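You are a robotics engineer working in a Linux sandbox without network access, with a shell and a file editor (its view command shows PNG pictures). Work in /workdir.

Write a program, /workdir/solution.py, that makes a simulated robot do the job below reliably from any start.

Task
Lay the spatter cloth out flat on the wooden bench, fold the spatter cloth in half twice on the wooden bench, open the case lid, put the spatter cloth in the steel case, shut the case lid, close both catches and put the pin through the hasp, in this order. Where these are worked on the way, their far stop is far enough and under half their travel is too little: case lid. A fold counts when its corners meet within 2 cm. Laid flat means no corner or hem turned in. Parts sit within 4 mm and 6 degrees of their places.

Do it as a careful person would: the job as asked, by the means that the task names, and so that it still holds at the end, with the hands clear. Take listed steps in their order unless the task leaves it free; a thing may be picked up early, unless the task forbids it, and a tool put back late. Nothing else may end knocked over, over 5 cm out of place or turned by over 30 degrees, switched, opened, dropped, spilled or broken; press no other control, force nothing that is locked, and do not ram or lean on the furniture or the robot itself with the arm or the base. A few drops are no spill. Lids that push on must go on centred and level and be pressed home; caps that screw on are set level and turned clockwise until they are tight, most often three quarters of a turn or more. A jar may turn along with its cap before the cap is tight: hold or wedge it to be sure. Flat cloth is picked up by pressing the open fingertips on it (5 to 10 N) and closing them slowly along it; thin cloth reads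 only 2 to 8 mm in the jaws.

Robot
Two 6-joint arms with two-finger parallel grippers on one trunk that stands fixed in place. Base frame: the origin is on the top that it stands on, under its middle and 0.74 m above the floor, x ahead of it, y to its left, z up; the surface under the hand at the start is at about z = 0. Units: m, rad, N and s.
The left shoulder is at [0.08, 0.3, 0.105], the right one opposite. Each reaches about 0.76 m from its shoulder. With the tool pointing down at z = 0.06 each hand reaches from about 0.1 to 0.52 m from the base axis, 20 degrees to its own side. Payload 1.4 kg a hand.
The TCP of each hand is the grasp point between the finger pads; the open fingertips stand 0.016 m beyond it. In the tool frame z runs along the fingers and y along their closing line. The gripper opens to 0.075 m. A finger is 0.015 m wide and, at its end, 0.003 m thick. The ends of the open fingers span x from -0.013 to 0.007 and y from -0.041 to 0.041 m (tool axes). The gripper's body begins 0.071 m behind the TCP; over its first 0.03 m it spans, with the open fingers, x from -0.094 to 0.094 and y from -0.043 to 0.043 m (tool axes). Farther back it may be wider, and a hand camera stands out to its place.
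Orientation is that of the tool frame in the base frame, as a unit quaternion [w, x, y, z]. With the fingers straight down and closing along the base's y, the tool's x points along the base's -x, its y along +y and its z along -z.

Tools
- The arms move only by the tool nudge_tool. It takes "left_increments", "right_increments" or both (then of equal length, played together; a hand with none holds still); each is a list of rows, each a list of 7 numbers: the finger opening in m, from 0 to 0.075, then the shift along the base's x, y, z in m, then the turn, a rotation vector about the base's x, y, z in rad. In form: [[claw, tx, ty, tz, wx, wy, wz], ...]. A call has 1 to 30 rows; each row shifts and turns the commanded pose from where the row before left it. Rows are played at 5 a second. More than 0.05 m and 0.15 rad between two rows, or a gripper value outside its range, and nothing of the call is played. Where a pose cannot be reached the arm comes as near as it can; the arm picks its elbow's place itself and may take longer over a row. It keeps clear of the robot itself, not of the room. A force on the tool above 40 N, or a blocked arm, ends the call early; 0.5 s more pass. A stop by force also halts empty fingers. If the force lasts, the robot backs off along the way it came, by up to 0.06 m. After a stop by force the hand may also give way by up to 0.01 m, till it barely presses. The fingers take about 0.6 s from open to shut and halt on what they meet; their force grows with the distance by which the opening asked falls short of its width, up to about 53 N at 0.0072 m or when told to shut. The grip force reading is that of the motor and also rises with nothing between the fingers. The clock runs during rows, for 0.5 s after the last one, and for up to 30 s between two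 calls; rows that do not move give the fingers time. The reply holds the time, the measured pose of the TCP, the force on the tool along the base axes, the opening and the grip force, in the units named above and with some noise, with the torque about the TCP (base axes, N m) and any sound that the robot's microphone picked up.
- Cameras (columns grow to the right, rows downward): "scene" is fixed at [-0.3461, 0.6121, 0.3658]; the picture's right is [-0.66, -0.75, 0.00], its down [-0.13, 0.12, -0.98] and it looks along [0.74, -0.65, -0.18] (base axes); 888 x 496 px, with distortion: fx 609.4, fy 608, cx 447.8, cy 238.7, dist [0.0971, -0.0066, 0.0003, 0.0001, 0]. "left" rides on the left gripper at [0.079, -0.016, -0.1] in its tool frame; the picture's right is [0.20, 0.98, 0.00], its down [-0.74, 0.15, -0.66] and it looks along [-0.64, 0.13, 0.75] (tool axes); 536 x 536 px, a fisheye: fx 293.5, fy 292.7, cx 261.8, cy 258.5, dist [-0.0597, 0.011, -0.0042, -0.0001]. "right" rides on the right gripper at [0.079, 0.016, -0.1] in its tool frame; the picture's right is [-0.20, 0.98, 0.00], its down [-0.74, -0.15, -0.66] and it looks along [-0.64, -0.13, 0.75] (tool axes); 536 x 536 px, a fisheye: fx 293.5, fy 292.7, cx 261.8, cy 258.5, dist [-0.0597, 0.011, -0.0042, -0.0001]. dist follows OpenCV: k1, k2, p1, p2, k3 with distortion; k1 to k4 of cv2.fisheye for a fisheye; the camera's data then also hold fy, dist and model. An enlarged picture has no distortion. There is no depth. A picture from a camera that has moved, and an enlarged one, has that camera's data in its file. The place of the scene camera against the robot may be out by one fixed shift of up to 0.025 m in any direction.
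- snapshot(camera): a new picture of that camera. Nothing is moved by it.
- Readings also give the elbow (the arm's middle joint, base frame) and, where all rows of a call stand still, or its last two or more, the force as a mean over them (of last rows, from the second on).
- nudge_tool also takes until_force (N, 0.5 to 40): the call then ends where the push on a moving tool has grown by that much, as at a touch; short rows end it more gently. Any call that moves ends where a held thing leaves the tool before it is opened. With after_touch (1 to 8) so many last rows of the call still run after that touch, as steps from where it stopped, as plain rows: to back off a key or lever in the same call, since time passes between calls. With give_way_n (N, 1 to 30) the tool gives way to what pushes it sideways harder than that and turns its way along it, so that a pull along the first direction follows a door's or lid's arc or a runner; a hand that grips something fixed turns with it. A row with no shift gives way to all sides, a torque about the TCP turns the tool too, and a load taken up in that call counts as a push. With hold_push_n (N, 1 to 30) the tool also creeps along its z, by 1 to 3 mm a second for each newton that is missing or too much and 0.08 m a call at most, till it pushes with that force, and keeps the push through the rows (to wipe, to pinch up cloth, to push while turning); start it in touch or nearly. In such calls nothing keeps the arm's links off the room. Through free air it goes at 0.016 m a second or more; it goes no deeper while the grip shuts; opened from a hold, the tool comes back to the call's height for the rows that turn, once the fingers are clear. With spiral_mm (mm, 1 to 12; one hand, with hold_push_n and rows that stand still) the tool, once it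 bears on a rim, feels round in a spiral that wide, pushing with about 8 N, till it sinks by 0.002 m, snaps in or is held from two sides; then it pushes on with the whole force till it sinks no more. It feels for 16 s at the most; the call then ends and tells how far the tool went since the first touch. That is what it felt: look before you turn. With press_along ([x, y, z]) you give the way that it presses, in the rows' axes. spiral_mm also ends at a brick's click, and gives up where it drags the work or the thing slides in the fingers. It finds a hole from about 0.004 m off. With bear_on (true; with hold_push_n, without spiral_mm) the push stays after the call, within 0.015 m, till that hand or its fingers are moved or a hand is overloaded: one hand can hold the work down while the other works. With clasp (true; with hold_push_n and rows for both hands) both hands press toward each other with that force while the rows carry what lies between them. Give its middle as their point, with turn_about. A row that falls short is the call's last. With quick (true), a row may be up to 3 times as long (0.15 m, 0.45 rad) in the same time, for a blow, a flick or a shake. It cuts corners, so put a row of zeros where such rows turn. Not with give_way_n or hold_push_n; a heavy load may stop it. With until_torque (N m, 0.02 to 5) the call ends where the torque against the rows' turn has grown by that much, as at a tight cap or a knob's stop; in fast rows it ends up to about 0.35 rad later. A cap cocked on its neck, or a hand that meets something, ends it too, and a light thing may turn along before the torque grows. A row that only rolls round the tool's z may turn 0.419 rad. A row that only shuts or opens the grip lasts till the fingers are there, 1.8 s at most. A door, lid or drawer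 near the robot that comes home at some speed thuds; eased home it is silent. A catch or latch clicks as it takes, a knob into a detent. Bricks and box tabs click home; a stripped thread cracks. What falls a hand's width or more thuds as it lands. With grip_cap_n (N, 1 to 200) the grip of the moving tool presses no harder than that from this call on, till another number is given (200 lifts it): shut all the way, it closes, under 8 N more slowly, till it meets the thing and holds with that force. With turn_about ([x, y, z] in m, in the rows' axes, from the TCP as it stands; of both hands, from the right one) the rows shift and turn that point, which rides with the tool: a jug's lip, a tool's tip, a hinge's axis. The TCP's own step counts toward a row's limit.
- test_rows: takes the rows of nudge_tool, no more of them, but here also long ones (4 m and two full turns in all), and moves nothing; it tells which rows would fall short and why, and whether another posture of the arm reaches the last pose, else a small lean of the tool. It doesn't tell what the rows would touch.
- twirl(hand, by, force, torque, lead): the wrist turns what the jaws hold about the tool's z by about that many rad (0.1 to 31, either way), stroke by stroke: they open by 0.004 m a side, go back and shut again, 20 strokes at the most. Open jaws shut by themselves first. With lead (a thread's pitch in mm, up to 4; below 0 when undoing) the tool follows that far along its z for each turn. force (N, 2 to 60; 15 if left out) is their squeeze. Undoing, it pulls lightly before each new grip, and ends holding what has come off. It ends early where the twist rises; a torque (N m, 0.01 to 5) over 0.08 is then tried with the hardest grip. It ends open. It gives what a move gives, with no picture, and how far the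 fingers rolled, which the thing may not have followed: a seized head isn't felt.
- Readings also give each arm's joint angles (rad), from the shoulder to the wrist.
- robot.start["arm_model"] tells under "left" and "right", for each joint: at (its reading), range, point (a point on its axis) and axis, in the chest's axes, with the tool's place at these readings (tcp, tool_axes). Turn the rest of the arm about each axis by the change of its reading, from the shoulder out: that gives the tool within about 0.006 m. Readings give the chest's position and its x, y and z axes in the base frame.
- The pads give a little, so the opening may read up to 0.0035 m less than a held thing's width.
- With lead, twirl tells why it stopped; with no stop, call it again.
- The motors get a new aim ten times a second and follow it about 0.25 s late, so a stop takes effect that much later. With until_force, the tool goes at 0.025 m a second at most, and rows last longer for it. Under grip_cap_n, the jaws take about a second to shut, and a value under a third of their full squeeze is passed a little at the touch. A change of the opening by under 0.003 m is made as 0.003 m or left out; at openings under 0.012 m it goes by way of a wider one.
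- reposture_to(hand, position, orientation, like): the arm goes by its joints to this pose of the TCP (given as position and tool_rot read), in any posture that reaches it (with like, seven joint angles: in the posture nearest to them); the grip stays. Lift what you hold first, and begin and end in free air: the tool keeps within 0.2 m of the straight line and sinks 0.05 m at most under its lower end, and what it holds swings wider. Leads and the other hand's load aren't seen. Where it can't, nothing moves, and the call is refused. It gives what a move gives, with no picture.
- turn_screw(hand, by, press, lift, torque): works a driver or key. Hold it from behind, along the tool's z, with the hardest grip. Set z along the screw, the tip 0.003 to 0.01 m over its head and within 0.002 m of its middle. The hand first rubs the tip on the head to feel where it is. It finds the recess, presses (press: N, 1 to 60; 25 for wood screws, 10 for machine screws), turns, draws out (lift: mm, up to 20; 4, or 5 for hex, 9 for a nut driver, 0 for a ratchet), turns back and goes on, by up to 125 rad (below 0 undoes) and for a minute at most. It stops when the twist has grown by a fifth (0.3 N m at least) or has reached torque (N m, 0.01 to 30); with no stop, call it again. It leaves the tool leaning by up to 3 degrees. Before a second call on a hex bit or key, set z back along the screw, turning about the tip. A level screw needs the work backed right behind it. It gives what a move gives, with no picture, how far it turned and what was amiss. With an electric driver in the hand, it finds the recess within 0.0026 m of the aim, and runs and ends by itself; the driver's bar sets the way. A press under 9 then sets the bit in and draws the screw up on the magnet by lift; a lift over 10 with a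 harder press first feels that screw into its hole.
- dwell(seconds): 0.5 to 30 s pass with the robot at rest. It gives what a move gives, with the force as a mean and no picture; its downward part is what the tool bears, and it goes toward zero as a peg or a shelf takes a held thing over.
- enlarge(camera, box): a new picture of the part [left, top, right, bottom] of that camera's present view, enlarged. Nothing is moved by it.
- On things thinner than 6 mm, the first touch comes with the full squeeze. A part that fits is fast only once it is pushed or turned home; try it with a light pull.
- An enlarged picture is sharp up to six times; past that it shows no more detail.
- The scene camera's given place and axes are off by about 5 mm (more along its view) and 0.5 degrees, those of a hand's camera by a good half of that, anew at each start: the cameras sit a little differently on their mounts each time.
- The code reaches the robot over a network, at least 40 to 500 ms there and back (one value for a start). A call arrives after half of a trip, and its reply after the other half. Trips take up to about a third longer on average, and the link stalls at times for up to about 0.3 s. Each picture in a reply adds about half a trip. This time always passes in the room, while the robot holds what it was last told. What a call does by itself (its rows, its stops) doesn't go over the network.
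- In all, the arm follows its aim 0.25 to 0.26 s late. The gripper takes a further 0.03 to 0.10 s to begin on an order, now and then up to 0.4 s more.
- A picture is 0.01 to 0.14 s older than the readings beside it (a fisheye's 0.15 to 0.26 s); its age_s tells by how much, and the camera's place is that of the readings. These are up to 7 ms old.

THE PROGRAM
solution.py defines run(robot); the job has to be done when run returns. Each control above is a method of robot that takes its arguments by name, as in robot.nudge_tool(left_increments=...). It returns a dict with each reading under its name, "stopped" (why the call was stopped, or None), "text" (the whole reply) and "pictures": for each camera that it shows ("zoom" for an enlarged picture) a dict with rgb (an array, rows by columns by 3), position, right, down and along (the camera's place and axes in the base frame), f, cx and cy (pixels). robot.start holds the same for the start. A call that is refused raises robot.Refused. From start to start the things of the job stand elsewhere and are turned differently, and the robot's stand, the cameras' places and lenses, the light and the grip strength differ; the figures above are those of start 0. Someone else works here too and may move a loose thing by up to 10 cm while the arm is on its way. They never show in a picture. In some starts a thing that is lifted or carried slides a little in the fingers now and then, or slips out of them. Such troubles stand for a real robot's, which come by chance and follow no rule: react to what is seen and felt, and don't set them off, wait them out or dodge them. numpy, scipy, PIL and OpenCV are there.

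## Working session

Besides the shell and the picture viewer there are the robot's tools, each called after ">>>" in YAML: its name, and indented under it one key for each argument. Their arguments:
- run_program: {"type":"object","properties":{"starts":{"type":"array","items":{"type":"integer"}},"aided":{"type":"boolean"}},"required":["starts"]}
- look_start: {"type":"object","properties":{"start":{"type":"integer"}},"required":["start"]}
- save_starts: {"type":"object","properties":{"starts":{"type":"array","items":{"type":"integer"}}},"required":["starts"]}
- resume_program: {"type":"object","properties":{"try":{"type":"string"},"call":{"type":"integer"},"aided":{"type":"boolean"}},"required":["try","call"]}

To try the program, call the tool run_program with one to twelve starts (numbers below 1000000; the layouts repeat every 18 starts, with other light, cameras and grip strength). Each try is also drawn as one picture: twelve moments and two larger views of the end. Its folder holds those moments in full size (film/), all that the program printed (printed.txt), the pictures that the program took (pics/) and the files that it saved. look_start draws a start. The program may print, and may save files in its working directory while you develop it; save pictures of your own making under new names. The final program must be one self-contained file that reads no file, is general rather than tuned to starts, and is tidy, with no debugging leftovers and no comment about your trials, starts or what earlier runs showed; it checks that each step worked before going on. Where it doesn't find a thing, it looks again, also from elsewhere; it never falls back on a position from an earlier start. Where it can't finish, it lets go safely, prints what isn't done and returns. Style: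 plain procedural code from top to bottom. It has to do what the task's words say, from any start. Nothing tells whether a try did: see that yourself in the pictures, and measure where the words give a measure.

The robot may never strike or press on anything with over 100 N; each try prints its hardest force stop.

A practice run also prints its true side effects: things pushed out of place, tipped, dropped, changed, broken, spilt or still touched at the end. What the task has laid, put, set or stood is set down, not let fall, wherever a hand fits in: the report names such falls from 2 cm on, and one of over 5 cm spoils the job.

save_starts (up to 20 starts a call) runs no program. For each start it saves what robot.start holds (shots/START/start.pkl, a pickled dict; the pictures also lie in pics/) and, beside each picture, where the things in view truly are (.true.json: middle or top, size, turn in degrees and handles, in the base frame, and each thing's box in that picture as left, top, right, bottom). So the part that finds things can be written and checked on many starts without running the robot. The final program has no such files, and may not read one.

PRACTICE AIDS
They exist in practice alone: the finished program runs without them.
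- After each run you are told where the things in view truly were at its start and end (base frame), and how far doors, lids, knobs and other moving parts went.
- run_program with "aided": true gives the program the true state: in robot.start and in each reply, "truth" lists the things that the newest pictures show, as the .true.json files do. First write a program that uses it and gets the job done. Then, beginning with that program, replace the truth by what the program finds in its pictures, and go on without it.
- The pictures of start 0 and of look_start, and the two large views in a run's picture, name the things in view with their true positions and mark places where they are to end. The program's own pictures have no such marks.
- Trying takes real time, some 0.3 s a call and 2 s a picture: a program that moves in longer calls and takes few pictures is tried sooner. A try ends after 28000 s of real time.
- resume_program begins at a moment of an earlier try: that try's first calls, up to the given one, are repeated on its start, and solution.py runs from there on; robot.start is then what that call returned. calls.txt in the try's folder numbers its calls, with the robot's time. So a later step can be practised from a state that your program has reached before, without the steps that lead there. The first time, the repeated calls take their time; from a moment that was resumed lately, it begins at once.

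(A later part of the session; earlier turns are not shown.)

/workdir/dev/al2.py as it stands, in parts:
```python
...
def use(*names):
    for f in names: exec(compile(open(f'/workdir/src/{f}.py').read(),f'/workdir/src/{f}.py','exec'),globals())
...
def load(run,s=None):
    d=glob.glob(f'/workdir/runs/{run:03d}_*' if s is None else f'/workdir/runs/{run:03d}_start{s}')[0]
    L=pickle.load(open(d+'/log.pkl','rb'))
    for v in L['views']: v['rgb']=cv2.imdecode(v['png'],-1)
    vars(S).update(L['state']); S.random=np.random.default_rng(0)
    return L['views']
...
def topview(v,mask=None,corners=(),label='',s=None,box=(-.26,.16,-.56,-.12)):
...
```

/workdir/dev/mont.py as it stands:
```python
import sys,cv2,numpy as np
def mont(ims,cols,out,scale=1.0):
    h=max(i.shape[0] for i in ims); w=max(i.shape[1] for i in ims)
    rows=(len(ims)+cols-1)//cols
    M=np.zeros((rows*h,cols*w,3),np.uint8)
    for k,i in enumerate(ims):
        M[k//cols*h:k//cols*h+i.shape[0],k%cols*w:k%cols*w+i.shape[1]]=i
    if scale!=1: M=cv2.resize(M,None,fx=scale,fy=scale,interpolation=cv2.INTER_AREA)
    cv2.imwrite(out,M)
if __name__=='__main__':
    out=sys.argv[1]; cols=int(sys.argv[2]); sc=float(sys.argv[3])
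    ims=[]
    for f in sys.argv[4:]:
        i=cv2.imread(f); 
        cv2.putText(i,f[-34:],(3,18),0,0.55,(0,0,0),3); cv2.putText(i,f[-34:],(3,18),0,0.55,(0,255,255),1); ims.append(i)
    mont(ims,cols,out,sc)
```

```bash
cd /workdir; cat src/dev.py src/x9.py; cat dev/mk2.py dev/v18.py dev/al2.py
```

```text
import pickle, time, traceback
LOG = []; TXT = []; D = SimpleNamespace(calls=0, t0=time.time(), truth={}, start=None)
def fmt(x):
    if isinstance(x, (np.ndarray, list, tuple)):
        try: return str(np.round(np.array(x, float), 4).tolist()).replace(' ', '')
        except Exception: return str(x)
    return f'{x:.4g}' if isinstance(x, (float, np.floating)) else str(x)
def note(*a):
    TXT.append(f'[{D.calls} t={S.reply["clock"]:.0f} w={time.time()-D.t0:.0f}] ' + ' '.join(map(fmt, a)))
def keep_view(view):
    v = dict(view); v['png'] = cv2.imencode('.png', v.pop('rgb'))[1]; v['call'] = D.calls; v['truth'] = dict(D.truth); v['case'] = S.case
    v['where'] = [f.name for f in traceback.extract_stack()[-5:-2]]; v['errors'] = S.errors[view['hand']] if view.get('hand') in SIDE else None
    LOG.append(v)
    t = D.truth.get('spatter cloth')
    note('  view', len(LOG) - 1, view.get('hand'), '/'.join(v['where']), *((in_case(t['own_corners']).round(3), t['lies_open'], t['top_z']) if t else ()))
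class Proxy:
    def __init__(self, robot):
        self.r = robot; self.start = robot.start
        D.truth = {t['name']: t for t in robot.start.get('truth', [])[::-1]}
    def __getattr__(self, name):
        if name == 'Refused': return self.r.Refused
        def call(**kw):
            r = getattr(self.r, name)(**kw); D.calls += 1
            if r.get('truth'): D.truth.update({t['name']: t for t in r['truth'][::-1]})
            if 'left_position' in r:
                S.reply = r
                where = '/'.join(f.name for f in traceback.extract_stack()[-6:-1] if f.name not in ('play', 'follow', 'run', 'main', '<module>'))
                extra = [l for l in r['text'].split('\n') if l and not l.startswith(('left', 'right', 'chest', 'clock'))]
                for h in SIDE:
                    if h + '_increments' in kw or kw.get('hand') == h or name == 'dwell':
                        note('   ', where, h[0], len(kw.get(h + '_increments', [])), 'tip', in_case(tip_pose(h)[0]), 'F', r[h + '_force'], 'w', r[h + '_grip_width'], r[h + '_grip_force'], r['stopped'] or '', *extra)
            return r
        return call
def dump():
    pickle.dump(dict(views=LOG, state={k: v for k, v in vars(S).items() if k not in ('robot', 'reply', 'random')}, start=D.start), open('log.pkl', 'wb'))
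    open('log.txt', 'w').write('\n'.join(TXT) + '\n')
def scene(tag=''):
    v = dict(S.robot.snapshot(camera='scene')['pictures']['scene']); keep_view(v)
def known(robot):
    p = robot.start['pictures'].get('scene', {}).get('position')
    for s, c in CAL.items():
        if FORCE == s or (p is not None and np.linalg.norm(p - np.array(c['key'])) < 1e-5):
            D.start = s; S.case = np.array(c['case']); S.errors = {h: np.array(c[h]) for h in SIDE}
            return True
    return False
def run(robot):
    robot = Proxy(robot)
    try: main(robot)
    except Exception:
        TXT.append(traceback.format_exc()); print(traceback.format_exc()[-300:])
    finally: dump()
def true_corners():
    c = np.array(D.truth['spatter cloth']['own_corners']) - [*CS[D.start % 18], 0]
    return in_room(*c.T)
CS=[(.37,.095),(.32,.095),(.32,.095),(.37,.045),(.42,.095),(.32,.095),(.42,.095),(.42,.045),(.32,.145),(.37,.095),(.42,.095),(.32,.095),(.42,.045),(.37,.145),(.32,.095),(.32,.095),(.32,.145),(.32,.195)]
def dev_begin(robot):
    begin(robot)
    if not known(robot): find_case()
    elif FORCE is None:
        shift(SIDE, [-0.08, 0, 0.02])
        for hand in SIDE: park(hand)
SIGNS=((1,1),(1,-1),(-1,-1),(-1,1))
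def peek(tag,n=2):
    views=[]; spots=square(in_room(far_edge()-.15,LANE),.32)
    for _ in range(n): views.append(look_over('right',spots,views))
    T=D.truth['spatter cloth']
    note('STATE',tag,T['lies_open'],T['top_z'],in_case(true_corners()).round(3),'last',len(LOG)-1); LOG[-1]['tag']=str(tag)
    return views
def flat(p): return p*[1,1,0]
def sweep_corner(k,pin,start_in=.015):
    cx=far_edge()-.15; M=in_room(cx,LANE); T=in_room(cx+.15*SIGNS[k][0],LANE+.15*SIGNS[k][1]); c=flat(true_corners()[k]); d=unit(T-M)
    for e in (.012,0,-.01,-.02):
        end=T+e*d
        if plan_stroke('right',end-.03*d,end).cost<.7: break
    start=c+start_in*unit(end-c); plan=None
    if pin:
        along=(start-M)@d
        for back in (along-.16,along-.11,along-.07):
            if back<-.17: continue
            new=plan_wipe(M+back*d,start,end)
            if plan is None or new[0]<plan[0]: plan=new
            if plan[0]<1.2: break
    if plan and plan[0]<3:
        cost,hold,wipe=plan; note('wipe',k,hold.hand,hold.cost,wipe.cost,in_case(hold.start),in_case(start),in_case(end))
        if hold.hand=='left': park('right')
        set_on(hold,12); set_on(wipe,4); look(wipe.hand); slide([wipe],4); look(wipe.hand); lift_off(SIDE); park('left')
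    else:
        wipe=plan_stroke('right',start,end,other=True); note('free wipe',k,wipe.cost,in_case(start),in_case(end))
        set_on(wipe,4); look('right'); slide([wipe],4); look('right'); lift_off(['right'])
def drag_corner(k):
    cx=far_edge()-.15; M=in_room(cx,LANE); T=in_room(cx+.15*SIGNS[k][0],LANE+.15*SIGNS[k][1]); c=flat(true_corners()[k]); d=unit(T-M)
    st=plan_stroke('right',c-.022*d,T-.02*d,other=True); note('drag',k,st.cost)
    set_on(st,6,.03); look('right'); slide([st],6); look('right'); lift_off(['right'])
def ridge(points,closing,opening):
    for hand,p in points.items():
        R,cost=stance(hand,p,closing,opening); note('ridge',hand,cost,np.arccos(-R[2,2])); hover(hand,p,R,opening)
    return pinch(points)
def hang_and_lay(hands,way):
    P={h:flat(tip_pose(h)[0]) for h in hands}
    carry({h:[P[h]+.08*UP,P[h]+.17*UP,P[h]-.065*way+.17*UP] for h in hands},step=.015); scene()
    if not all(map(holds,hands)): note('lost')
    for h in hands: look(h)
    carry({h:[P[h]+a*way+z*UP for a,z in ((-.05,.135),(-.02,.105),(.03,.055),(.065,.012))] for h in hands},step=.012)
    let_go(hands,.03)
def main(robot):
    dev_begin(robot); n=[0,1,2,3,4,7,8,9,10,12,13,17].index(D.start)
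    views=peek('start',3); cs=sure_corners(views); c=true_corners(); cx=far_edge()-.15; M=in_room(cx,LANE); strokes=[]
    for hand,k in (('left',3),('right',1)):
        m=[x for x in cs if size(x['point']-c[k])<.015]; inward=m[0]['inward'] if m else unit(flat(c[(k+2)%4]-c[k]))
        note('corner',k,len(m),*((m[0]['doubt'],m[0]['point']-c[k]) if m else ()))
        T=in_room(cx+.15*SIGNS[k][0],LANE+.15*SIGNS[k][1])
        strokes.append(plan_stroke(hand,flat(c[k])+.022*inward,T+.022*unit(M-T),inward)); note('cost',strokes[-1].cost)
    push=(6,10)[n%2]
    for s in strokes[::-1]: set_on(s,push,.035); look(s.hand)
    slide(strokes,push); look('left'); look('right'); lift_off(SIDE); park('left'); peek('diagonal')
    for i in range(5):
        c=true_corners(); miss=[size(flat(c[k])-in_room(cx+.15*a,LANE+.15*b)) for k,(a,b) in enumerate(SIGNS)]
        if D.truth['spatter cloth']['lies_open']>.95 and min(size(c-np.roll(c,1,0)))>.285: break
        k=2 if i==0 else int(np.argmax(miss)); 
        if i==0: sweep_corner(2,n%3>0,.015 if n%3<2 else -.03)
        elif c[k][2]<.0025 and (k!=2 and i%2==1): drag_corner(k)
        else: sweep_corner(k,True,-.04)
        peek(f'fix{i}k{k}')
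    if D.truth['spatter cloth']['lies_open']<.85: return
    park('right'); c=true_corners(); M=flat(c.mean(0)); ex=unit(flat(c[0]+c[1]-c[2]-c[3])); ey=np.cross(UP,ex); opening=(.06,.075)[n//2%2]
    options=[({'left':M+.128*ey,'right':M-.128*ey},-ex,ey),({'left':M-.128*ex,'right':M+.128*ex},ey,ex)]
    costs=[max(stance(h,p,heading(o[1]),opening,other=False)[1] for h,p in o[0].items()) for o in options]; note('fold costs',costs)
    v=n%2 if costs[n%2]<1.5 else int(np.argmin(costs)); pts,way,along=options[v]
    if costs[v]>4: return
    if not ridge(pts,heading(way),opening):
        let_go(SIDE); park('left'); peek('no ridge'); return
    hang_and_lay(list(SIDE),way); park('left'); peek('fold1')
    c=true_corners(); p=flat(c.mean(0))+way*(.125,.075,.1)[n%3]
    if not ridge({'right':p},heading(along),opening):
        let_go(['right']); peek('no ridge2'); return
    hang_and_lay(['right'],ey if v==0 else -ex); peek('fold2')
import sys,pickle,os,numpy as np
cal=pickle.load(open('/workdir/dev/cal2.pkl','rb')) if os.path.exists('/workdir/dev/cal2.pkl') else {}
import glob
parts=sorted(glob.glob('/workdir/src/[a-z]_*.py'))
src=''.join(open(f).read() for f in parts if not f.endswith('z_main.py'))+open('/workdir/src/dev.py').read()+open(f'/workdir/src/{sys.argv[1]}.py').read()
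src+=f"\nCAL={cal!r}\nFORCE={int(sys.argv[2]) if len(sys.argv)>2 else None}\n"
open('/workdir/solution.py','w').write(src)
exec(open('/workdir/dev/al2.py').read()); use('b_calib','c_move','d_hold','e_see')
# tagged top views, one row per start
run=int(sys.argv[1]); ims=[]; cols=int(sys.argv[2]); first=int(os.environ.get('FIRST',0)); W=int(1900/cols)
for s in map(int,sys.argv[3:]):
    V=load(run,s); row=[]
    for i,v in enumerate(V):
        if 'tag' in v:
            both=[u for u in V[max(i-2,0):i+1] if u.get('hand')=='right' and u['where'][-1]=='look_over']
            P=map_points(); u=max(both,key=lambda u:shows('right',u['q'],square(np.r_[np.mean(u['truth']['spatter cloth']['own_corners'],0)[:2],0],.3))[0].sum()) if 0 else both[0]
            row.append(cv2.resize(topview(u,label=f"s{s} {v['tag']}",s=s,box=(-.30,.15,-.58,-.13)),(W,W),interpolation=cv2.INTER_AREA))
    row=row[first:first+cols]; ims+=row+[np.zeros((W,W,3),np.uint8)]*(cols-len(row))
mont(ims,cols,'/workdir/dev/a.png',1.0)
import sys,glob,json,os,pickle,time
sys.path.insert(0,'/workdir/dev')
from mont import mont
def use(*names):
    for f in names: exec(compile(open(f'/workdir/src/{f}.py').read(),f'/workdir/src/{f}.py','exec'),globals())
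use('a_geom')
np.set_printoptions(suppress=True,precision=4,linewidth=170)
def oldshots(d):
    out=[]; last=None
    for e in pickle.load(open(d+'/log.pkl','rb')):
        if 'left_position' in e: last=e
        if 'rgb' in e and e['cam'] in SIDE:
            c=dict(e['pictures'][e['cam']]); c.update(rgb=e['rgb'],hand=e['cam'],q=read_joints(last,e['cam']),grip=last[e['cam']+'_grip_width'],tag=e['tag'],truth=e.get('truth')); out.append(c)
    return out
def startpkl(s): return pickle.load(open(f'/workdir/shots/{s}/start.pkl','rb'))
CS=[(.37,.095),(.32,.095),(.32,.095),(.37,.045),(.42,.095),(.32,.095),(.42,.095),(.42,.045),(.32,.145),(.37,.095),(.42,.095),(.32,.095),(.42,.045),(.37,.145),(.32,.095),(.32,.095),(.32,.145),(.32,.195)]
def load(run,s=None):
    d=glob.glob(f'/workdir/runs/{run:03d}_*' if s is None else f'/workdir/runs/{run:03d}_start{s}')[0]
    L=pickle.load(open(d+'/log.pkl','rb'))
    for v in L['views']: v['rgb']=cv2.imdecode(v['png'],-1)
    vars(S).update(L['state']); S.random=np.random.default_rng(0)
    return L['views']
def bgr(v,label=''):
    im=v['rgb'][...,::-1].copy()
    if label: cv2.putText(im,str(label),(3,20),0,0.6,(0,0,0),4); cv2.putText(im,str(label),(3,20),0,0.6,(0,255,255),1)
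    return im
def dots(im,v,P,col=(255,0,255),r=2):
    for u in project(v,np.reshape(P,(-1,3))):
        if np.isfinite(u).all() and abs(u).max()<5000: cv2.circle(im,tuple(u.round().astype(int)),r,col,-1)
    return im
def to_map(P):
    l=in_case(P); return np.stack([(l[...,1]-MAP_Y[0])/CELL,(l[...,0]-MAP_X[0])/CELL],-1)
def topview(v,mask=None,corners=(),label='',s=None,box=(-.26,.16,-.56,-.12)):
    im=sample(v,v['rgb'],map_points())[...,::-1].astype(np.uint8).copy()
    if mask is not None: cv2.drawContours(im,[outline(mask)],-1,(255,255,255),1)
    a=((np.array(box[:2])-MAP_X[0])/CELL).round().astype(int); b=((np.array(box[2:])-MAP_Y[0])/CELL).round().astype(int)
    im=im[a[0]:a[1],b[0]:b[1]][::-1,::-1].copy()
    px=lambda P:tuple((np.array([b[1]-1,a[1]-1])-to_map(P)).round().astype(int))
    for c in corners:
        for e in c['edges']: cv2.line(im,px(c['point']),px(c['point']+e['along']*e['run']),(0,255,0),1)
        cv2.putText(im,f"{c['doubt']:.1f}",px(c['point']-c['inward']*0.02),0,0.5,(0,0,0),2)
    t=v['truth'].get('spatter cloth')
    if t and s is not None:
        for k,c in enumerate(np.array(t['own_corners'])-[*CS[s%18],0]):
            p=px(in_room(*c)); cv2.circle(im,p,2,(255,0,0),-1); cv2.putText(im,str(k),p,0,0.5,(255,0,0),2)
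        label=f"{label} {t['lies_open']} {t['top_z']}"
    cv2.putText(im,str(label),(5,20),0,0.6,(0,0,0),4); cv2.putText(im,str(label),(5,20),0,0.6,(255,255,255),1)
    return im
```

```bash
cd /workdir; cat > dev/v19.py <<'E'
exec(open('/workdir/dev/al2.py').read()); use('b_calib','c_move','d_hold','e_see')
# one tagged top view per start: v19 RUN TAG cols starts
run=int(sys.argv[1]); ims=[]; cols=int(sys.argv[3]); W=int(1900/cols)
for s in map(int,sys.argv[4:]):
    V=load(run,s)
    for i,v in enumerate(V):
        if v.get('tag') in sys.argv[2].split(','):
            both=[u for u in V[max(i-2,0):i+1] if u.get('hand')=='right' and u['where'][-1]=='look_over']
            ims.append(cv2.resize(topview(both[0],label=f"s{s} {v['tag']}",s=s,box=(-.30,.15,-.58,-.13)),(W,W),interpolation=cv2.INTER_AREA))
mont(ims,cols,'/workdir/dev/a.png',1.0)
E
python dev/v19.py 17 diagonal 4 0 1 2 3 4 7 8 9 10 12 13 17; cp dev/a.png dev/b.png; python dev/v19.py 17 start 4 0 1 2 3 4 7 8 9 10 12 13 17
```

```text
(no output)
```

View /workdir/dev/a.png

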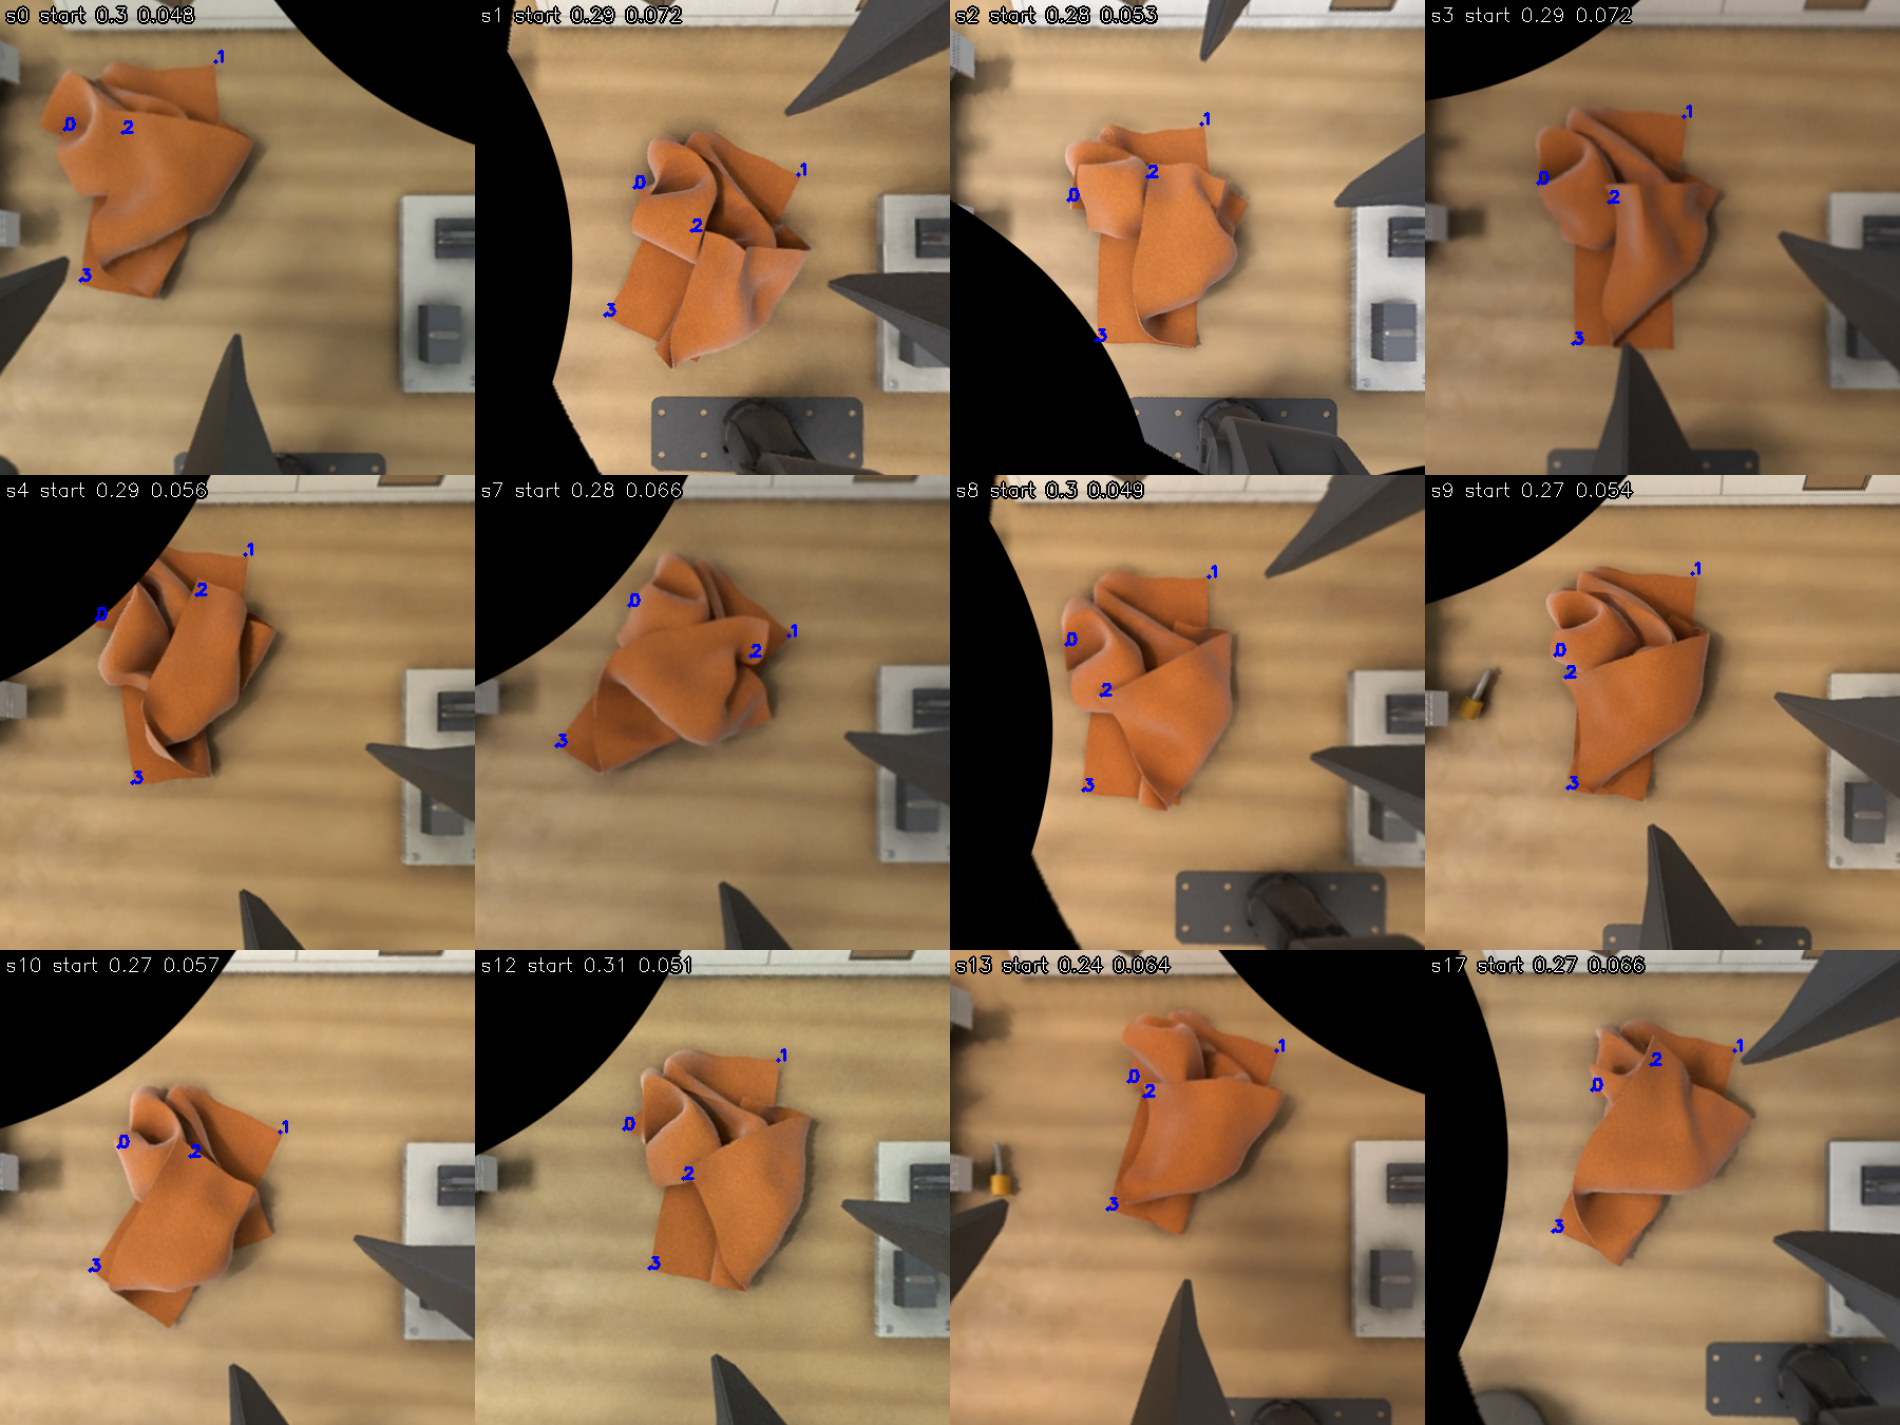

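View /workdir/dev/b.png

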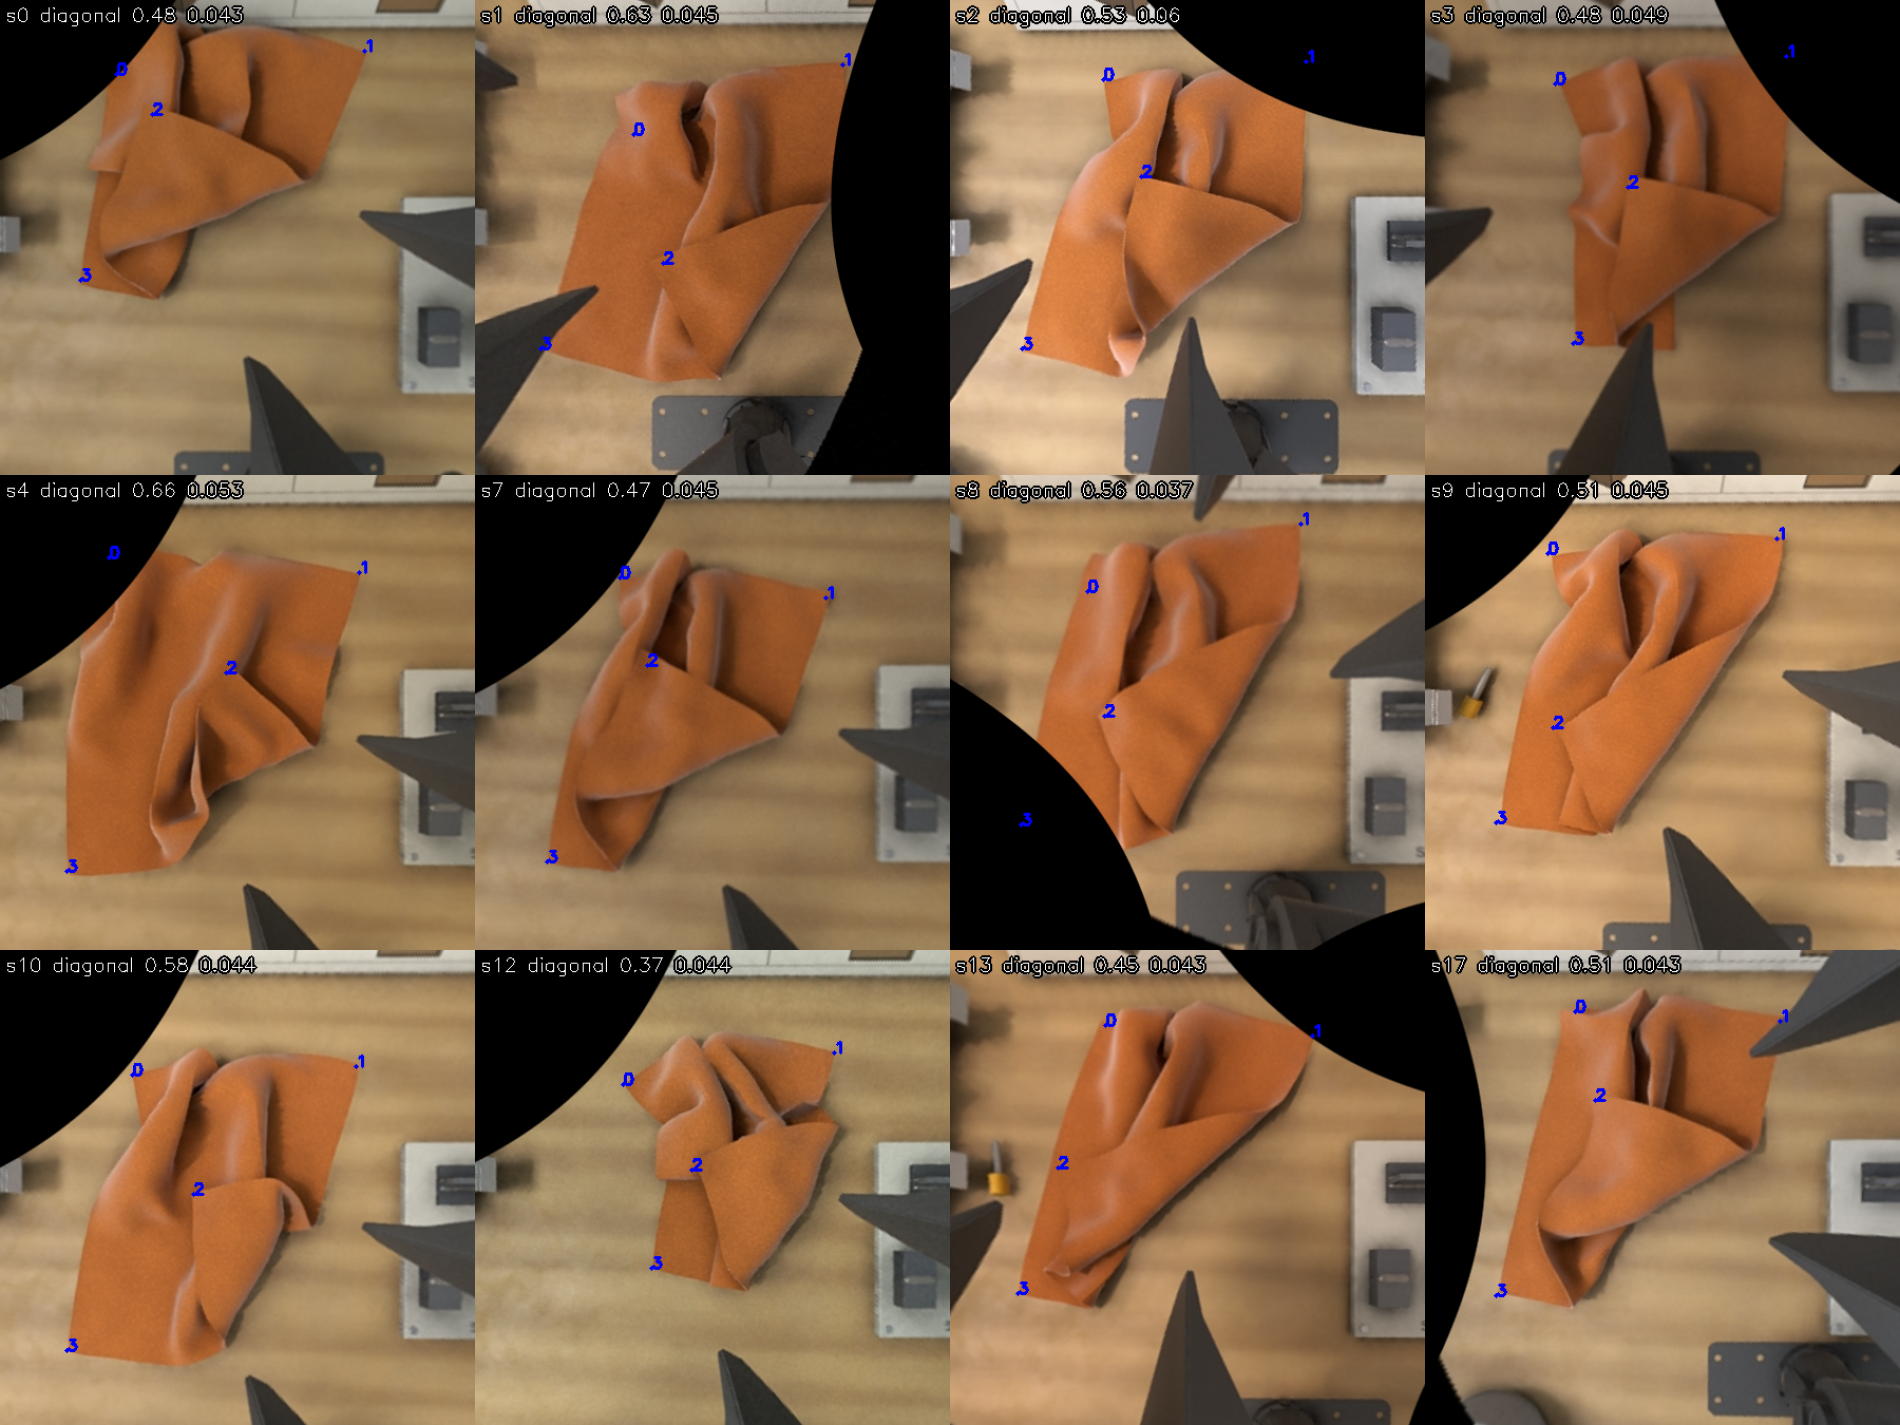

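```bash
cd /workdir; cat src/old/f_flat.py; cat dev/fake.py; cat /tmp/f.sh
```

```text
# ---------------------------------------------------------------- laying the cloth flat

INSET = 0.018  # from a corner to the grip, along the hem
BITE, GAP = 0.038, 0.012  # from the hem to the finger on the cloth, and to the finger on the bench
LANE = -0.342  # the middle line of the free bench, in the case's frame


def out_from_robot(x):
    """The case frame's x for a place so far ahead of the robot."""
    return x - S.case[0]


def far_edge():
    return min(S.far - 0.015, out_from_robot(0.46))


def grip_at(hand, rim, inward, bite, final, **room):
    """How to pinch across the rim, one finger `bite` inside it; `inward` is later to be turned to the heading `final`."""
    turned = wrap(final - heading(inward))
    later = abreast(out_from_robot(0.3), LANE, 0, CLOTH)[hand], turned
    point = rim + (bite - GAP) / 2 * inward
    R, cost = stance(hand, point, heading(inward), bite + GAP, later, **room)
    return SimpleNamespace(hand=hand, rim=rim, inward=inward, point=point, R=R, cost=cost, opening=bite + GAP, turned=turned)


def hem_grip(hand, mask, edge, inset, bite, **room):
    """A grip so far from this hand's end of an edge, which is then to face the robot."""
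    rim = edge.start + inset * edge.along if hand == "left" else edge.end - inset * edge.along
    return grip_at(hand, on_rim(mask, rim), edge.inward, bite, S.case[2], **room)


def take(grip, mask):
    """Pinch up the cloth's rim, after a last look from just above it. True if it is then held."""
    note("take", grip.hand, in_case(grip.rim), "cost", grip.cost, "lean", np.arccos(-grip.R[2, 2]), "opening", grip.opening, "turn", grip.turned)  # dev
    for _ in range(2 if grip.cost < 4 else 0):
        hover(grip.hand, grip.point, grip.R, grip.opening)
        moved = rim_shift(look(grip.hand), mask, grip.rim, grip.inward)
        if moved is None:
            return False
        if pinch(grip.hand, grip.point + moved, grip.R):
            S.held[grip.hand] += grip.turned
            return True
        let_go([grip.hand])
    return False


def put_down():
    """Lower whatever the hands still hold to the free bench and let go of it."""
    for hand in SIDE:
        if S.grip[hand] == 0 and not holds(hand):
            fingers([hand], [OPEN] * 2)
    hands = [hand for hand in SIDE if S.grip[hand] == 0]
    if hands and max(tip_pose(hand)[0][2] for hand in hands) > 0.07:
        places = abreast(far_edge() - 0.14, LANE, 0.04, 0.2)
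        carry({hand: [places[hand] + (0.1, 0, 0.2), places[hand]] for hand in hands})
    if hands:
        let_go(hands)


def both_hold():
    return holds("left") and holds("right")


def take_any(views, mask):
    """With the right hand take the surest corner, or failing that some point of the rim."""
    rim = from_map(cv2.convexHull(outline(mask))[:, 0])
    middle = from_map(np.argwhere(mask).mean(0)[::-1])
    corners = sure_corners(views)[:4] + [dict(point=p, inward=unit(middle - p), doubt=6) for p in S.random.permutation(rim)[:6]]
    grips = [grip_at("right", c["point"], c["inward"], 0.032, S.case[2] + np.pi / 2) for c in corners]
    doubts = [grip.cost + c["doubt"] + 0.4 * abs(grip.turned) + S.random.normal(0, 0.2) for grip, c in zip(grips, corners)]
    grip = grips[np.argmin(doubts)]
    return take(grip, mask)


def take_lowest():
    """Hang the cloth from the right hand. Its lowest point is then a corner: take that with the left."""
    top = in_room(out_from_robot(0.4), -0.28, 0.58)
    start = tip_pose("right")[0]
    carry({"right": [start + 0.1 * UP, (start + top) / 2, top]}, 1.6 * unit((top - arm_base("right")) * [1, 1, 0]), 0.03)
    scene()  # dev
    for _ in range(3):
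        if not holds("right"):
            return False
        top, views = tip_pose("right")[0], []
        spots = [top + [x, y, -z] for z in (0.27, 0.35, 0.43) for x in (-0.06, 0.06) for y in (-0.06, 0.06)]
        for _ in range(2):
            views.append(look_over("left", spots, views, 0.42, from_side=True))
        tip = lowest_tip(views, top)
        note("lowest", *(() if tip is None else (in_case(tip), tip - top)))  # dev
        if tip is None:
            continue
        yaw, lean = (a.ravel() for a in np.meshgrid(np.arange(-1.6, -0.3, 0.1), np.arange(1.2, 1.9, 0.1)))
        tries = hand_axes(yaw, lean)
        cost = (lean - 1.7) ** 2 + 0.3 * (yaw + 1) ** 2
        for gap in (0.012, -0.09):
            cost = cost + strain("left", joints_at("left", tip + gap * tries[..., 2], tries), OPEN)
        R = tries[np.argmin(cost)]
        travel("left", joints_at("left", tip - 0.09 * R[:, 2], R))
        closer = lowest_tip([*views, look("left")], top)
        tip = tip if closer is None else closer
        note("lowest", in_case(tip), "cost", cost.min(), R[:, 2])  # dev
        go("left", tip + 0.014 * R[:, 2], R, step=0.015)
        settle({"left": tip + 0.014 * R[:, 2]}, 0.003)
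        look("left")  # dev
        fingers(["left"], [0.05, 0.03, 0.01, 0, 0, 0])
        look("left")  # dev
        note("in air", width("left"))  # dev
        if holds("left"):
            S.held["left"] = S.case[2] - np.pi / 2
            return True
        fingers(["left"], [OPEN] * 3)
        go("left", tip - 0.1 * R[:, 2], R)
    return False


def lay_triangle():
    """Stretch the cloth between the hands and lay it away from the robot, so that a third corner lies out in front."""
    carry_both([abreast(out_from_robot(0.33), LANE - 0.02, 0.3, 0.26)], step=0.03)
    if not both_hold():
        return False
    span = stretch(0.36, 0.012)
    scene()  # dev
    first = out_from_robot(0.25)
    last = min(first + 0.2, far_edge() - 0.015)
    path = (first, 0.25), (first + 0.04, 0.2), (last, 0.08), (last - 0.02, 0.025)
    carry_both([abreast(x, LANE + 0.14 - span / 2, z, span) for x, z in path])
    return both_hold()


def take_tip():
    """With the left hand still on its corner, take the other end of the hem that runs from it toward the robot."""
    let_go(["right"])
    views, spots = [], square(in_room(out_from_robot(0.27), LANE), 0.18)
    for _ in range(3):
        views.append(look_over("right", spots, views, 0.28))
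        mask = cloth_map(views) if len(views) > 1 else None
        for edge in [] if mask is None else edges_of(mask):
            way = (edge.end - tip_pose("left")[0]) * [1, 1, 0]
            note("edge", in_case(edge.start), in_case(edge.end), edge.along @ unit(way), size(way))  # dev
            if edge.length > 0.07 and edge.along @ unit(way) > 0.93 and 0.19 < size(way) < CLOTH + 0.01:
                grip = hem_grip("right", mask, edge, INSET, BITE)
                return take(grip, mask)
    return False


def hang_by_hem(x):
    """Lift the hem that both hands hold and stretch it. Returns their places, or None if one has lost it."""
    span, high = min(size(between_hands()), 0.26) - 0.015, CLOTH - BITE + 0.04
    places = abreast(x, LANE, high, span)
    carry_both([{hand: (tip_pose(hand)[0] + places[hand]) / 2 for hand in SIDE}, places], step=0.025)
    if not both_hold():
        return None
    span = stretch(0.275, 0.008)
    places = abreast(x, LANE - (CLOTH - span) / 2 + INSET, high, span)
    settle(places, 0.005)
    scene()  # dev
    shake()  # dev
    return places if both_hold() else None


def draw(places, path, **options):
    """Take both hands from their places through steps (ahead, height)."""
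    carry_both([{hand: place * [1, 1, 0] + ahead * level(S.case[2]) + z * UP for hand, place in places.items()}
                for ahead, z in path], **options)


def lay_sheet(nearest):
    """Lay the hanging cloth toward the robot, with the hands going no nearer to it than `nearest`."""
    hang = CLOTH - BITE
    places = hang_by_hem(far_edge())
    if places is None:
        return False
    short = max(out_from_robot(nearest) - (far_edge() - hang), 0)
    path = (0.02, hang + 0.02), (0.01, hang - 0.005), (-0.03, hang - 0.03), (-0.13, hang - 0.1), (-0.21, hang - 0.19)
    draw(places, [(min(x + short, 0.02), z) for x, z in path] + [(short - hang, 0.012)])
    look("left"); look("right")  # dev
    fingers(SIDE, [0.012, 0.025, 0.04, 0.04])
    look("left"); look("right")  # dev
    let_go(SIDE)
    return True


def take_near_hem(mask):
    """Take the edge that faces the robot by both ends, keeping off an end that is not a square corner."""
    edges = edges_of(mask)
    k = np.argmax([edge.length * (edge.inward @ level(S.case[2]) > 0.85) for edge in edges])
    edge, sides = edges[k], {"left": edges[k - 1], "right": edges[(k + 1) % len(edges)]}
    insets = {hand: INSET if abs(side.along @ edge.along) < 0.25 and side.length > 0.1 else 0.05 for hand, side in sides.items()}
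    spare = max(edge.length - 0.2, 0) / sum(insets.values())
    insets = {hand: max(inset * min(spare, 1), 0.012) for hand, inset in insets.items()}
    costs = [hem_grip(hand, mask, edge, insets[hand], BITE, other=False).cost for hand in SIDE]
    note("near hem", in_case(edge.start), in_case(edge.end), insets, costs)  # dev
    if edge.length < 0.19 or max(costs) > 3:
        return False
    return all(take(hem_grip(hand, mask, edge, insets[hand], BITE), mask) for hand in ("right", "left"))
# kinematic stand-in, to catch plain mistakes before a real run
exec(open('/workdir/dev/al2.py').read())
class Fake:
    class Refused(Exception): pass
    def __init__(s,n):
        s.start=startpkl(n); s.q={h:read_joints(s.start,h) for h in SIDE}; s.g={h:.075 for h in SIDE}; s.t=0; s.C=np.array(CS[n%18]); s.path=[]
        s.truth=[dict(name='spatter cloth',own_corners=[[*(s.C+k),.001] for k in ((.0,-.24),(.08,-.47),(-.09,-.39),(-.19,-.2))],lies_open=.9,top_z=.002)]; s.truth+=[dict(name='case lid',now=0),dict(name='locking pin',centre=[0,0,0],yaw=0)]; s.start['truth']=s.truth; s.pin=(np.array([.133,.05,.0075]),level(np.array(1.0))); s.w={h:.002 for h in SIDE}
    def rep(s):
        r=dict(clock=s.t,stopped=None,text='')
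        for h in SIDE:
            q=s.q[h]; k=-SIDE[h]; r[h+'_joint angles']=[k*q[0],q[1],0,q[2],q[3],k*q[4]+np.pi/2,k*q[5]]; r[h+'_force']=[0,0,0]; r[h+'_moment']=[0,0,0]; r[h+'_grip_width']=max(s.g[h],0.012 if D.start in (0,10,12,13) else 0.002); r[h+'_grip_force']=0
        return r
    def nudge_tool(s,**kw):
        for h in SIDE:
            rows=kw.get(h+'_increments',[]); p,R=forward(h,s.q[h]); assert len(rows)<=30
            for r in rows:
                assert size(np.array(r[1:4]))<=(.15 if kw.get('quick') else .05) and size(np.array(r[4:]))<=.15 and 0<=r[0]<=.075,r
                p=p+r[1:4]; R=spin(r[4:])@R; q=inverse(h,p,R)
                if joint_room(q)<0: print('LIMIT',h,q,p)
                if not np.isnan(q).any(): s.q[h]=q
                pt,Rt=true_tool(h,s.q[h],S.errors[h])
                if r[0]==0 and s.g[h]>0: s.att=(h,(s.pin[0]-pt)@Rt,s.pin[1]@Rt) if size(pt-s.pin[0])<.025 else None
                if r[0]==0 and getattr(s,'att',None) and s.att[0]==h: s.pin=(pt+Rt@s.att[1],Rt@s.att[2])
                s.g[h]=r[0]; s.path.append((h,q))
        s.t+=0.8+0.2*max(len(kw.get(h+'_increments',[])) for h in SIDE)
        return s.rep()
    def dwell(s,seconds): s.t+=seconds; return s.rep()
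    def enlarge(s,camera,box): return dict(pictures={'zoom':s.snapshot(camera)['pictures'][camera]})
    def snapshot(s,camera):
        v=dict(s.start['pictures'][camera])
        if camera=='scene': return dict(pictures={camera:v})
        v['eye'],v['axes']=true_camera(camera,s.q[camera],S.errors[camera] if D.start is not None else np.zeros(17))
        uv=np.stack(np.meshgrid(np.arange(536),np.arange(536)),-1); im=np.zeros((536,536,3),np.uint8)+np.uint8([190,150,100])
        pr=forward('right',s.q['right'])[0]; pl=forward('left',s.q['left'])[0]; C=np.r_[s.C,0]
        if pr[2]>.45: polys=[pr+np.array([[0,0,0],[.08,0,-.27],[.01,.02,-.39]]),pr+np.array([[0,0,0],[-.03,.07,-.27],[.01,.02,-.39]])]
        elif s.g['left']==0 and s.g['right']>0 and pl[2]<.1: polys=[np.array([pl*[1,1,0],pl*[1,1,0]+[0,-.38,0],pl*[1,1,0]+[-.2,-.19,0]])]; s.stage=1
        elif getattr(s,'stage',0): polys=[np.array([[x,C[1]+y,0] for x,y in ((.28,-.192),(.28,-.492),(.41,-.492),(.41,-.192))])]
        else: polys=[C+np.array([[x,y,0] for x,y in ((.05,-.38),(-.02,-.2),(-.15,-.26),(-.1,-.44))])]
        for P in polys: cv2.fillPoly(im,[(project(v,through([*P,P[0]],20))*16).astype(np.int32)],[200,110,55],shift=4)
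        for z in np.linspace(0,.054,14): im[(abs(on_plane(v,uv,z)[...,:2]-s.C)<.112).all(-1)]=[50,100,70]
        hd,w=s.pin; n=np.cross(UP,w)
        for a,b,r,col in ((0,.041,.003,[150,150,155]),(-.009,.009,.0075,[220,160,30])): cv2.fillPoly(im,[(project(v,[hd+a*w+r*n,hd+b*w+r*n,hd+b*w-r*n,hd+a*w-r*n])*16).astype(np.int32)],col,shift=4)
        v['rgb']=cv2.GaussianBlur(im,(0,0),0.7)
        return dict(pictures={camera:v},truth=s.truth)
if __name__=='__main__':
    exec(compile(open('/workdir/solution.py').read(),'/workdir/solution.py','exec')); os.chdir('/tmp'); fingertip_pixels=lambda v:[]
    for n in sys.argv[1:]:
        TXT.clear(); f=Fake(int(n)); t=time.time(); run(f); print(n,'sim',round(f.t),'cpu',round(time.time()-t),[l for l in TXT if '    ' not in l[:32] and 'view' not in l][-6:])
cd /workdir; for n in "${@:2}"; do python3 dev/mk2.py $1 $n; python3 dev/fake.py $n | cut -c1-200 | uniq -c | head -8; grep -v "^\[[^]]*\]    " /tmp/log.txt | grep -vE "view|span|again|corners|pinched" | sed 's/ w=[0-9]*//' | cut -c1-150; done; python3 dev/mk2.py $1
```

```bash
cd /workdir; grep -n "bear_down\|slide" runs/017_start3/log.txt | head -14 | cut -c1-220; echo; grep -n "bear_down\|slide" runs/017_start1/log.txt | head -14| cut -c1-220; grep -h "^.*STATE start" runs/017_start*/log.txt | cut -c1-200
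```

```text
19:[13 t=28 w=42]     set_on/bear_down r 2 tip [0.0227,-0.3601,0.0046] F [2.8,1.2,-0.4] w 0 42.9 
20:[14 t=29 w=44]     set_on/bear_down/settle r 1 tip [0.0221,-0.3594,0.007] F [-0.2,0.0,-1.8] w 0 42.5 
21:[15 t=30 w=45]     set_on/bear_down/settle r 1 tip [0.0273,-0.3592,0.0127] F [-0.9,-0.2,-0.3] w 0 43.3 
22:[16 t=31 w=46]     set_on/bear_down/settle r 1 tip [0.0274,-0.3592,0.0104] F [2.0,0.1,0.8] w 0 43.4 
23:[17 t=32 w=48]     set_on/bear_down/settle r 1 tip [0.0243,-0.3593,0.0073] F [2.9,0.3,-0.1] w 0 42.9 
24:[18 t=33 w=50]     set_on/bear_down/shift r 1 tip [0.0245,-0.3586,0.0013] F [1.6,-0.7,5.3] w 0 43.2 
25:[19 t=35 w=53]     set_on/bear_down r 3 tip [0.0251,-0.3586,0.0015] F [2.3,0.1,7.7] w 0 43.3 
33:[27 t=48 w=94]     set_on/bear_down l 4 tip [-0.1479,-0.2373,0.0623] F [1.5,0.5,0.6] w 0 42.5 
34:[28 t=49 w=98]     set_on/bear_down/settle l 1 tip [-0.1479,-0.2373,0.0623] F [0.5,-0.3,0.9] w 0 42.4 
35:[29 t=50 w=102]     set_on/bear_down/settle l 1 tip [-0.1479,-0.2373,0.0623] F [-1.0,0.4,2.0] w 0 42.9 
36:[30 t=51 w=105]     set_on/bear_down/settle l 1 tip [-0.1479,-0.2373,0.0623] F [0.2,-0.2,0.0] w 0 42.2 
37:[31 t=52 w=108]     set_on/bear_down/settle l 1 tip [-0.1479,-0.2373,0.0623] F [0.3,0.6,0.5] w 0 42.8 
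38:[32 t=53 w=113]     set_on/bear_down/shift l 1 tip [-0.148,-0.2363,0.0491] F [0.5,-1.5,0.9] w 0 42.3 
39:[33 t=55 w=116]     set_on/bear_down l 3 tip [-0.1477,-0.2362,0.0451] F [0.6,0.0,0.7] w 0 42.2 

18:[12 t=28 w=41]     set_on/bear_down r 2 tip [-0.0243,-0.4145,0.0067] F [2.0,-0.4,0.5] w 0 45.5 
19:[13 t=29 w=43]     set_on/bear_down/settle r 1 tip [-0.0257,-0.4158,0.0074] F [0.4,0.5,-0.9] w 0 45.6 
20:[14 t=30 w=44]     set_on/bear_down/settle r 1 tip [-0.0242,-0.4155,0.0094] F [-0.3,-0.1,-0.3] w 0 45.5 
21:[15 t=32 w=46]     set_on/bear_down/shift r 1 tip [-0.0194,-0.4159,0.0037] F [0.0,-1.3,1.0] w 0 45.6 
22:[16 t=33 w=49]     set_on/bear_down r 3 tip [-0.0196,-0.4164,0.0025] F [-0.3,-0.5,10.0] w 0 45.9 
27:[21 t=43 w=74]     set_on/bear_down l 2 tip [-0.1428,-0.2734,0.0121] F [-0.3,5.4,-1.0] w 0 33.8 
28:[22 t=44 w=77]     set_on/bear_down/settle l 1 tip [-0.1416,-0.2756,0.0097] F [-1.0,2.8,0.2] w 0 34.5 
29:[23 t=45 w=80]     set_on/bear_down/shift l 1 tip [-0.1412,-0.2782,0.0035] F [-0.2,-0.6,1.7] w 0 34.2 
30:[24 t=46 w=84]     set_on/bear_down l 3 tip [-0.1409,-0.2789,0.0031] F [-0.3,-1.0,3.0] w 0 34.6 
32:[26 t=50 w=98]     slide l 11 tip [-0.1639,-0.2512,0.0029] F [1.5,-3.0,6.2] w 0 34 
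33:[26 t=50 w=98]     slide r 11 tip [0.0796,-0.4635,0.003] F [-2.9,2.0,8.7] w 0 45.6 
53:[40 t=84 w=151]     sweep_corner/set_on/bear_down l 3 tip [0.0468,-0.2503,0.0156] F [0.3,-0.3,0.7] w 0 42.6 
54:[41 t=86 w=152]     sweep_corner/set_on/bear_down/settle l 1 tip [0.0464,-0.2475,0.0076] F [0.3,-1.2,0.4] w 0 43.7 
55:[42 t=86 w=153]     sweep_corner/set_on/bear_down/settle l 1 tip [0.0465,-0.2498,0.0052] F [-2.2,2.5,0.2] w 0 42.7 
[9 t=19 w=26] STATE start 0.3 0.048 [[0.027,-0.192,0.001],[0.091,-0.335,0.001],[0.024,-0.247,0.048],[-0.116,-0.207,0.001]] last 2
[9 t=19 w=28] STATE start 0.29 0.072 [[-0.028,-0.282,0.001],[-0.016,-0.437,0.001],[-0.069,-0.336,0.054],[-0.149,-0.254,0.001]] last 2
[9 t=15 w=20] STATE start 0.27 0.057 [[-0.037,-0.243,0.001],[-0.023,-0.396,0.001],[-0.046,-0.311,0.053],[-0.154,-0.216,0.001]] last 2
[9 t=18 w=27] STATE start 0.31 0.051 [[-0.02,-0.272,0.001],[0.045,-0.418,0.002],[-0.067,-0.328,0.035],[-0.152,-0.296,0.001]] last 2
[9 t=20 w=30] STATE start 0.24 0.064 [[0.025,-0.3,0.001],[0.054,-0.44,0.001],[0.011,-0.315,0.022],[-0.096,-0.28,0.001]] last 2
[9 t=15 w=22] STATE start 0.27 0.066 [[0.017,-0.289,0.001],[0.054,-0.424,0.001],[0.041,-0.345,0.062],[-0.117,-0.252,0.001]] last 2
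[9 t=16 w=22] STATE start 0.28 0.053 [[-0.04,-0.243,0.001],[0.032,-0.369,0.001],[-0.018,-0.318,0.034],[-0.173,-0.269,0.001]] last 2
[9 t=19 w=30] STATE start 0.29 0.072 [[-0.024,-0.238,0.001],[0.039,-0.376,0.001],[-0.042,-0.305,0.047],[-0.176,-0.271,0.001]] last 2
[9 t=16 w=21] STATE start 0.29 0.056 [[0.013,-0.222,0.005],[0.074,-0.363,0.001],[0.036,-0.317,0.032],[-0.142,-0.256,0.001]] last 2
[9 t=15 w=20] STATE start 0.28 0.066 [[0.026,-0.277,0.002],[-0.003,-0.428,0.001],[-0.022,-0.392,0.066],[-0.107,-0.208,0.004]] last 2
[9 t=16 w=26] STATE start 0.3 0.049 [[-0.011,-0.241,0.001],[0.053,-0.376,0.002],[-0.059,-0.274,0.036],[-0.149,-0.257,0.001]] last 2
[9 t=16 w=26] STATE start 0.27 0.054 [[-0.021,-0.254,0.001],[0.056,-0.384,0.001],[-0.042,-0.264,0.022],[-0.147,-0.266,0.001]] last 2
```

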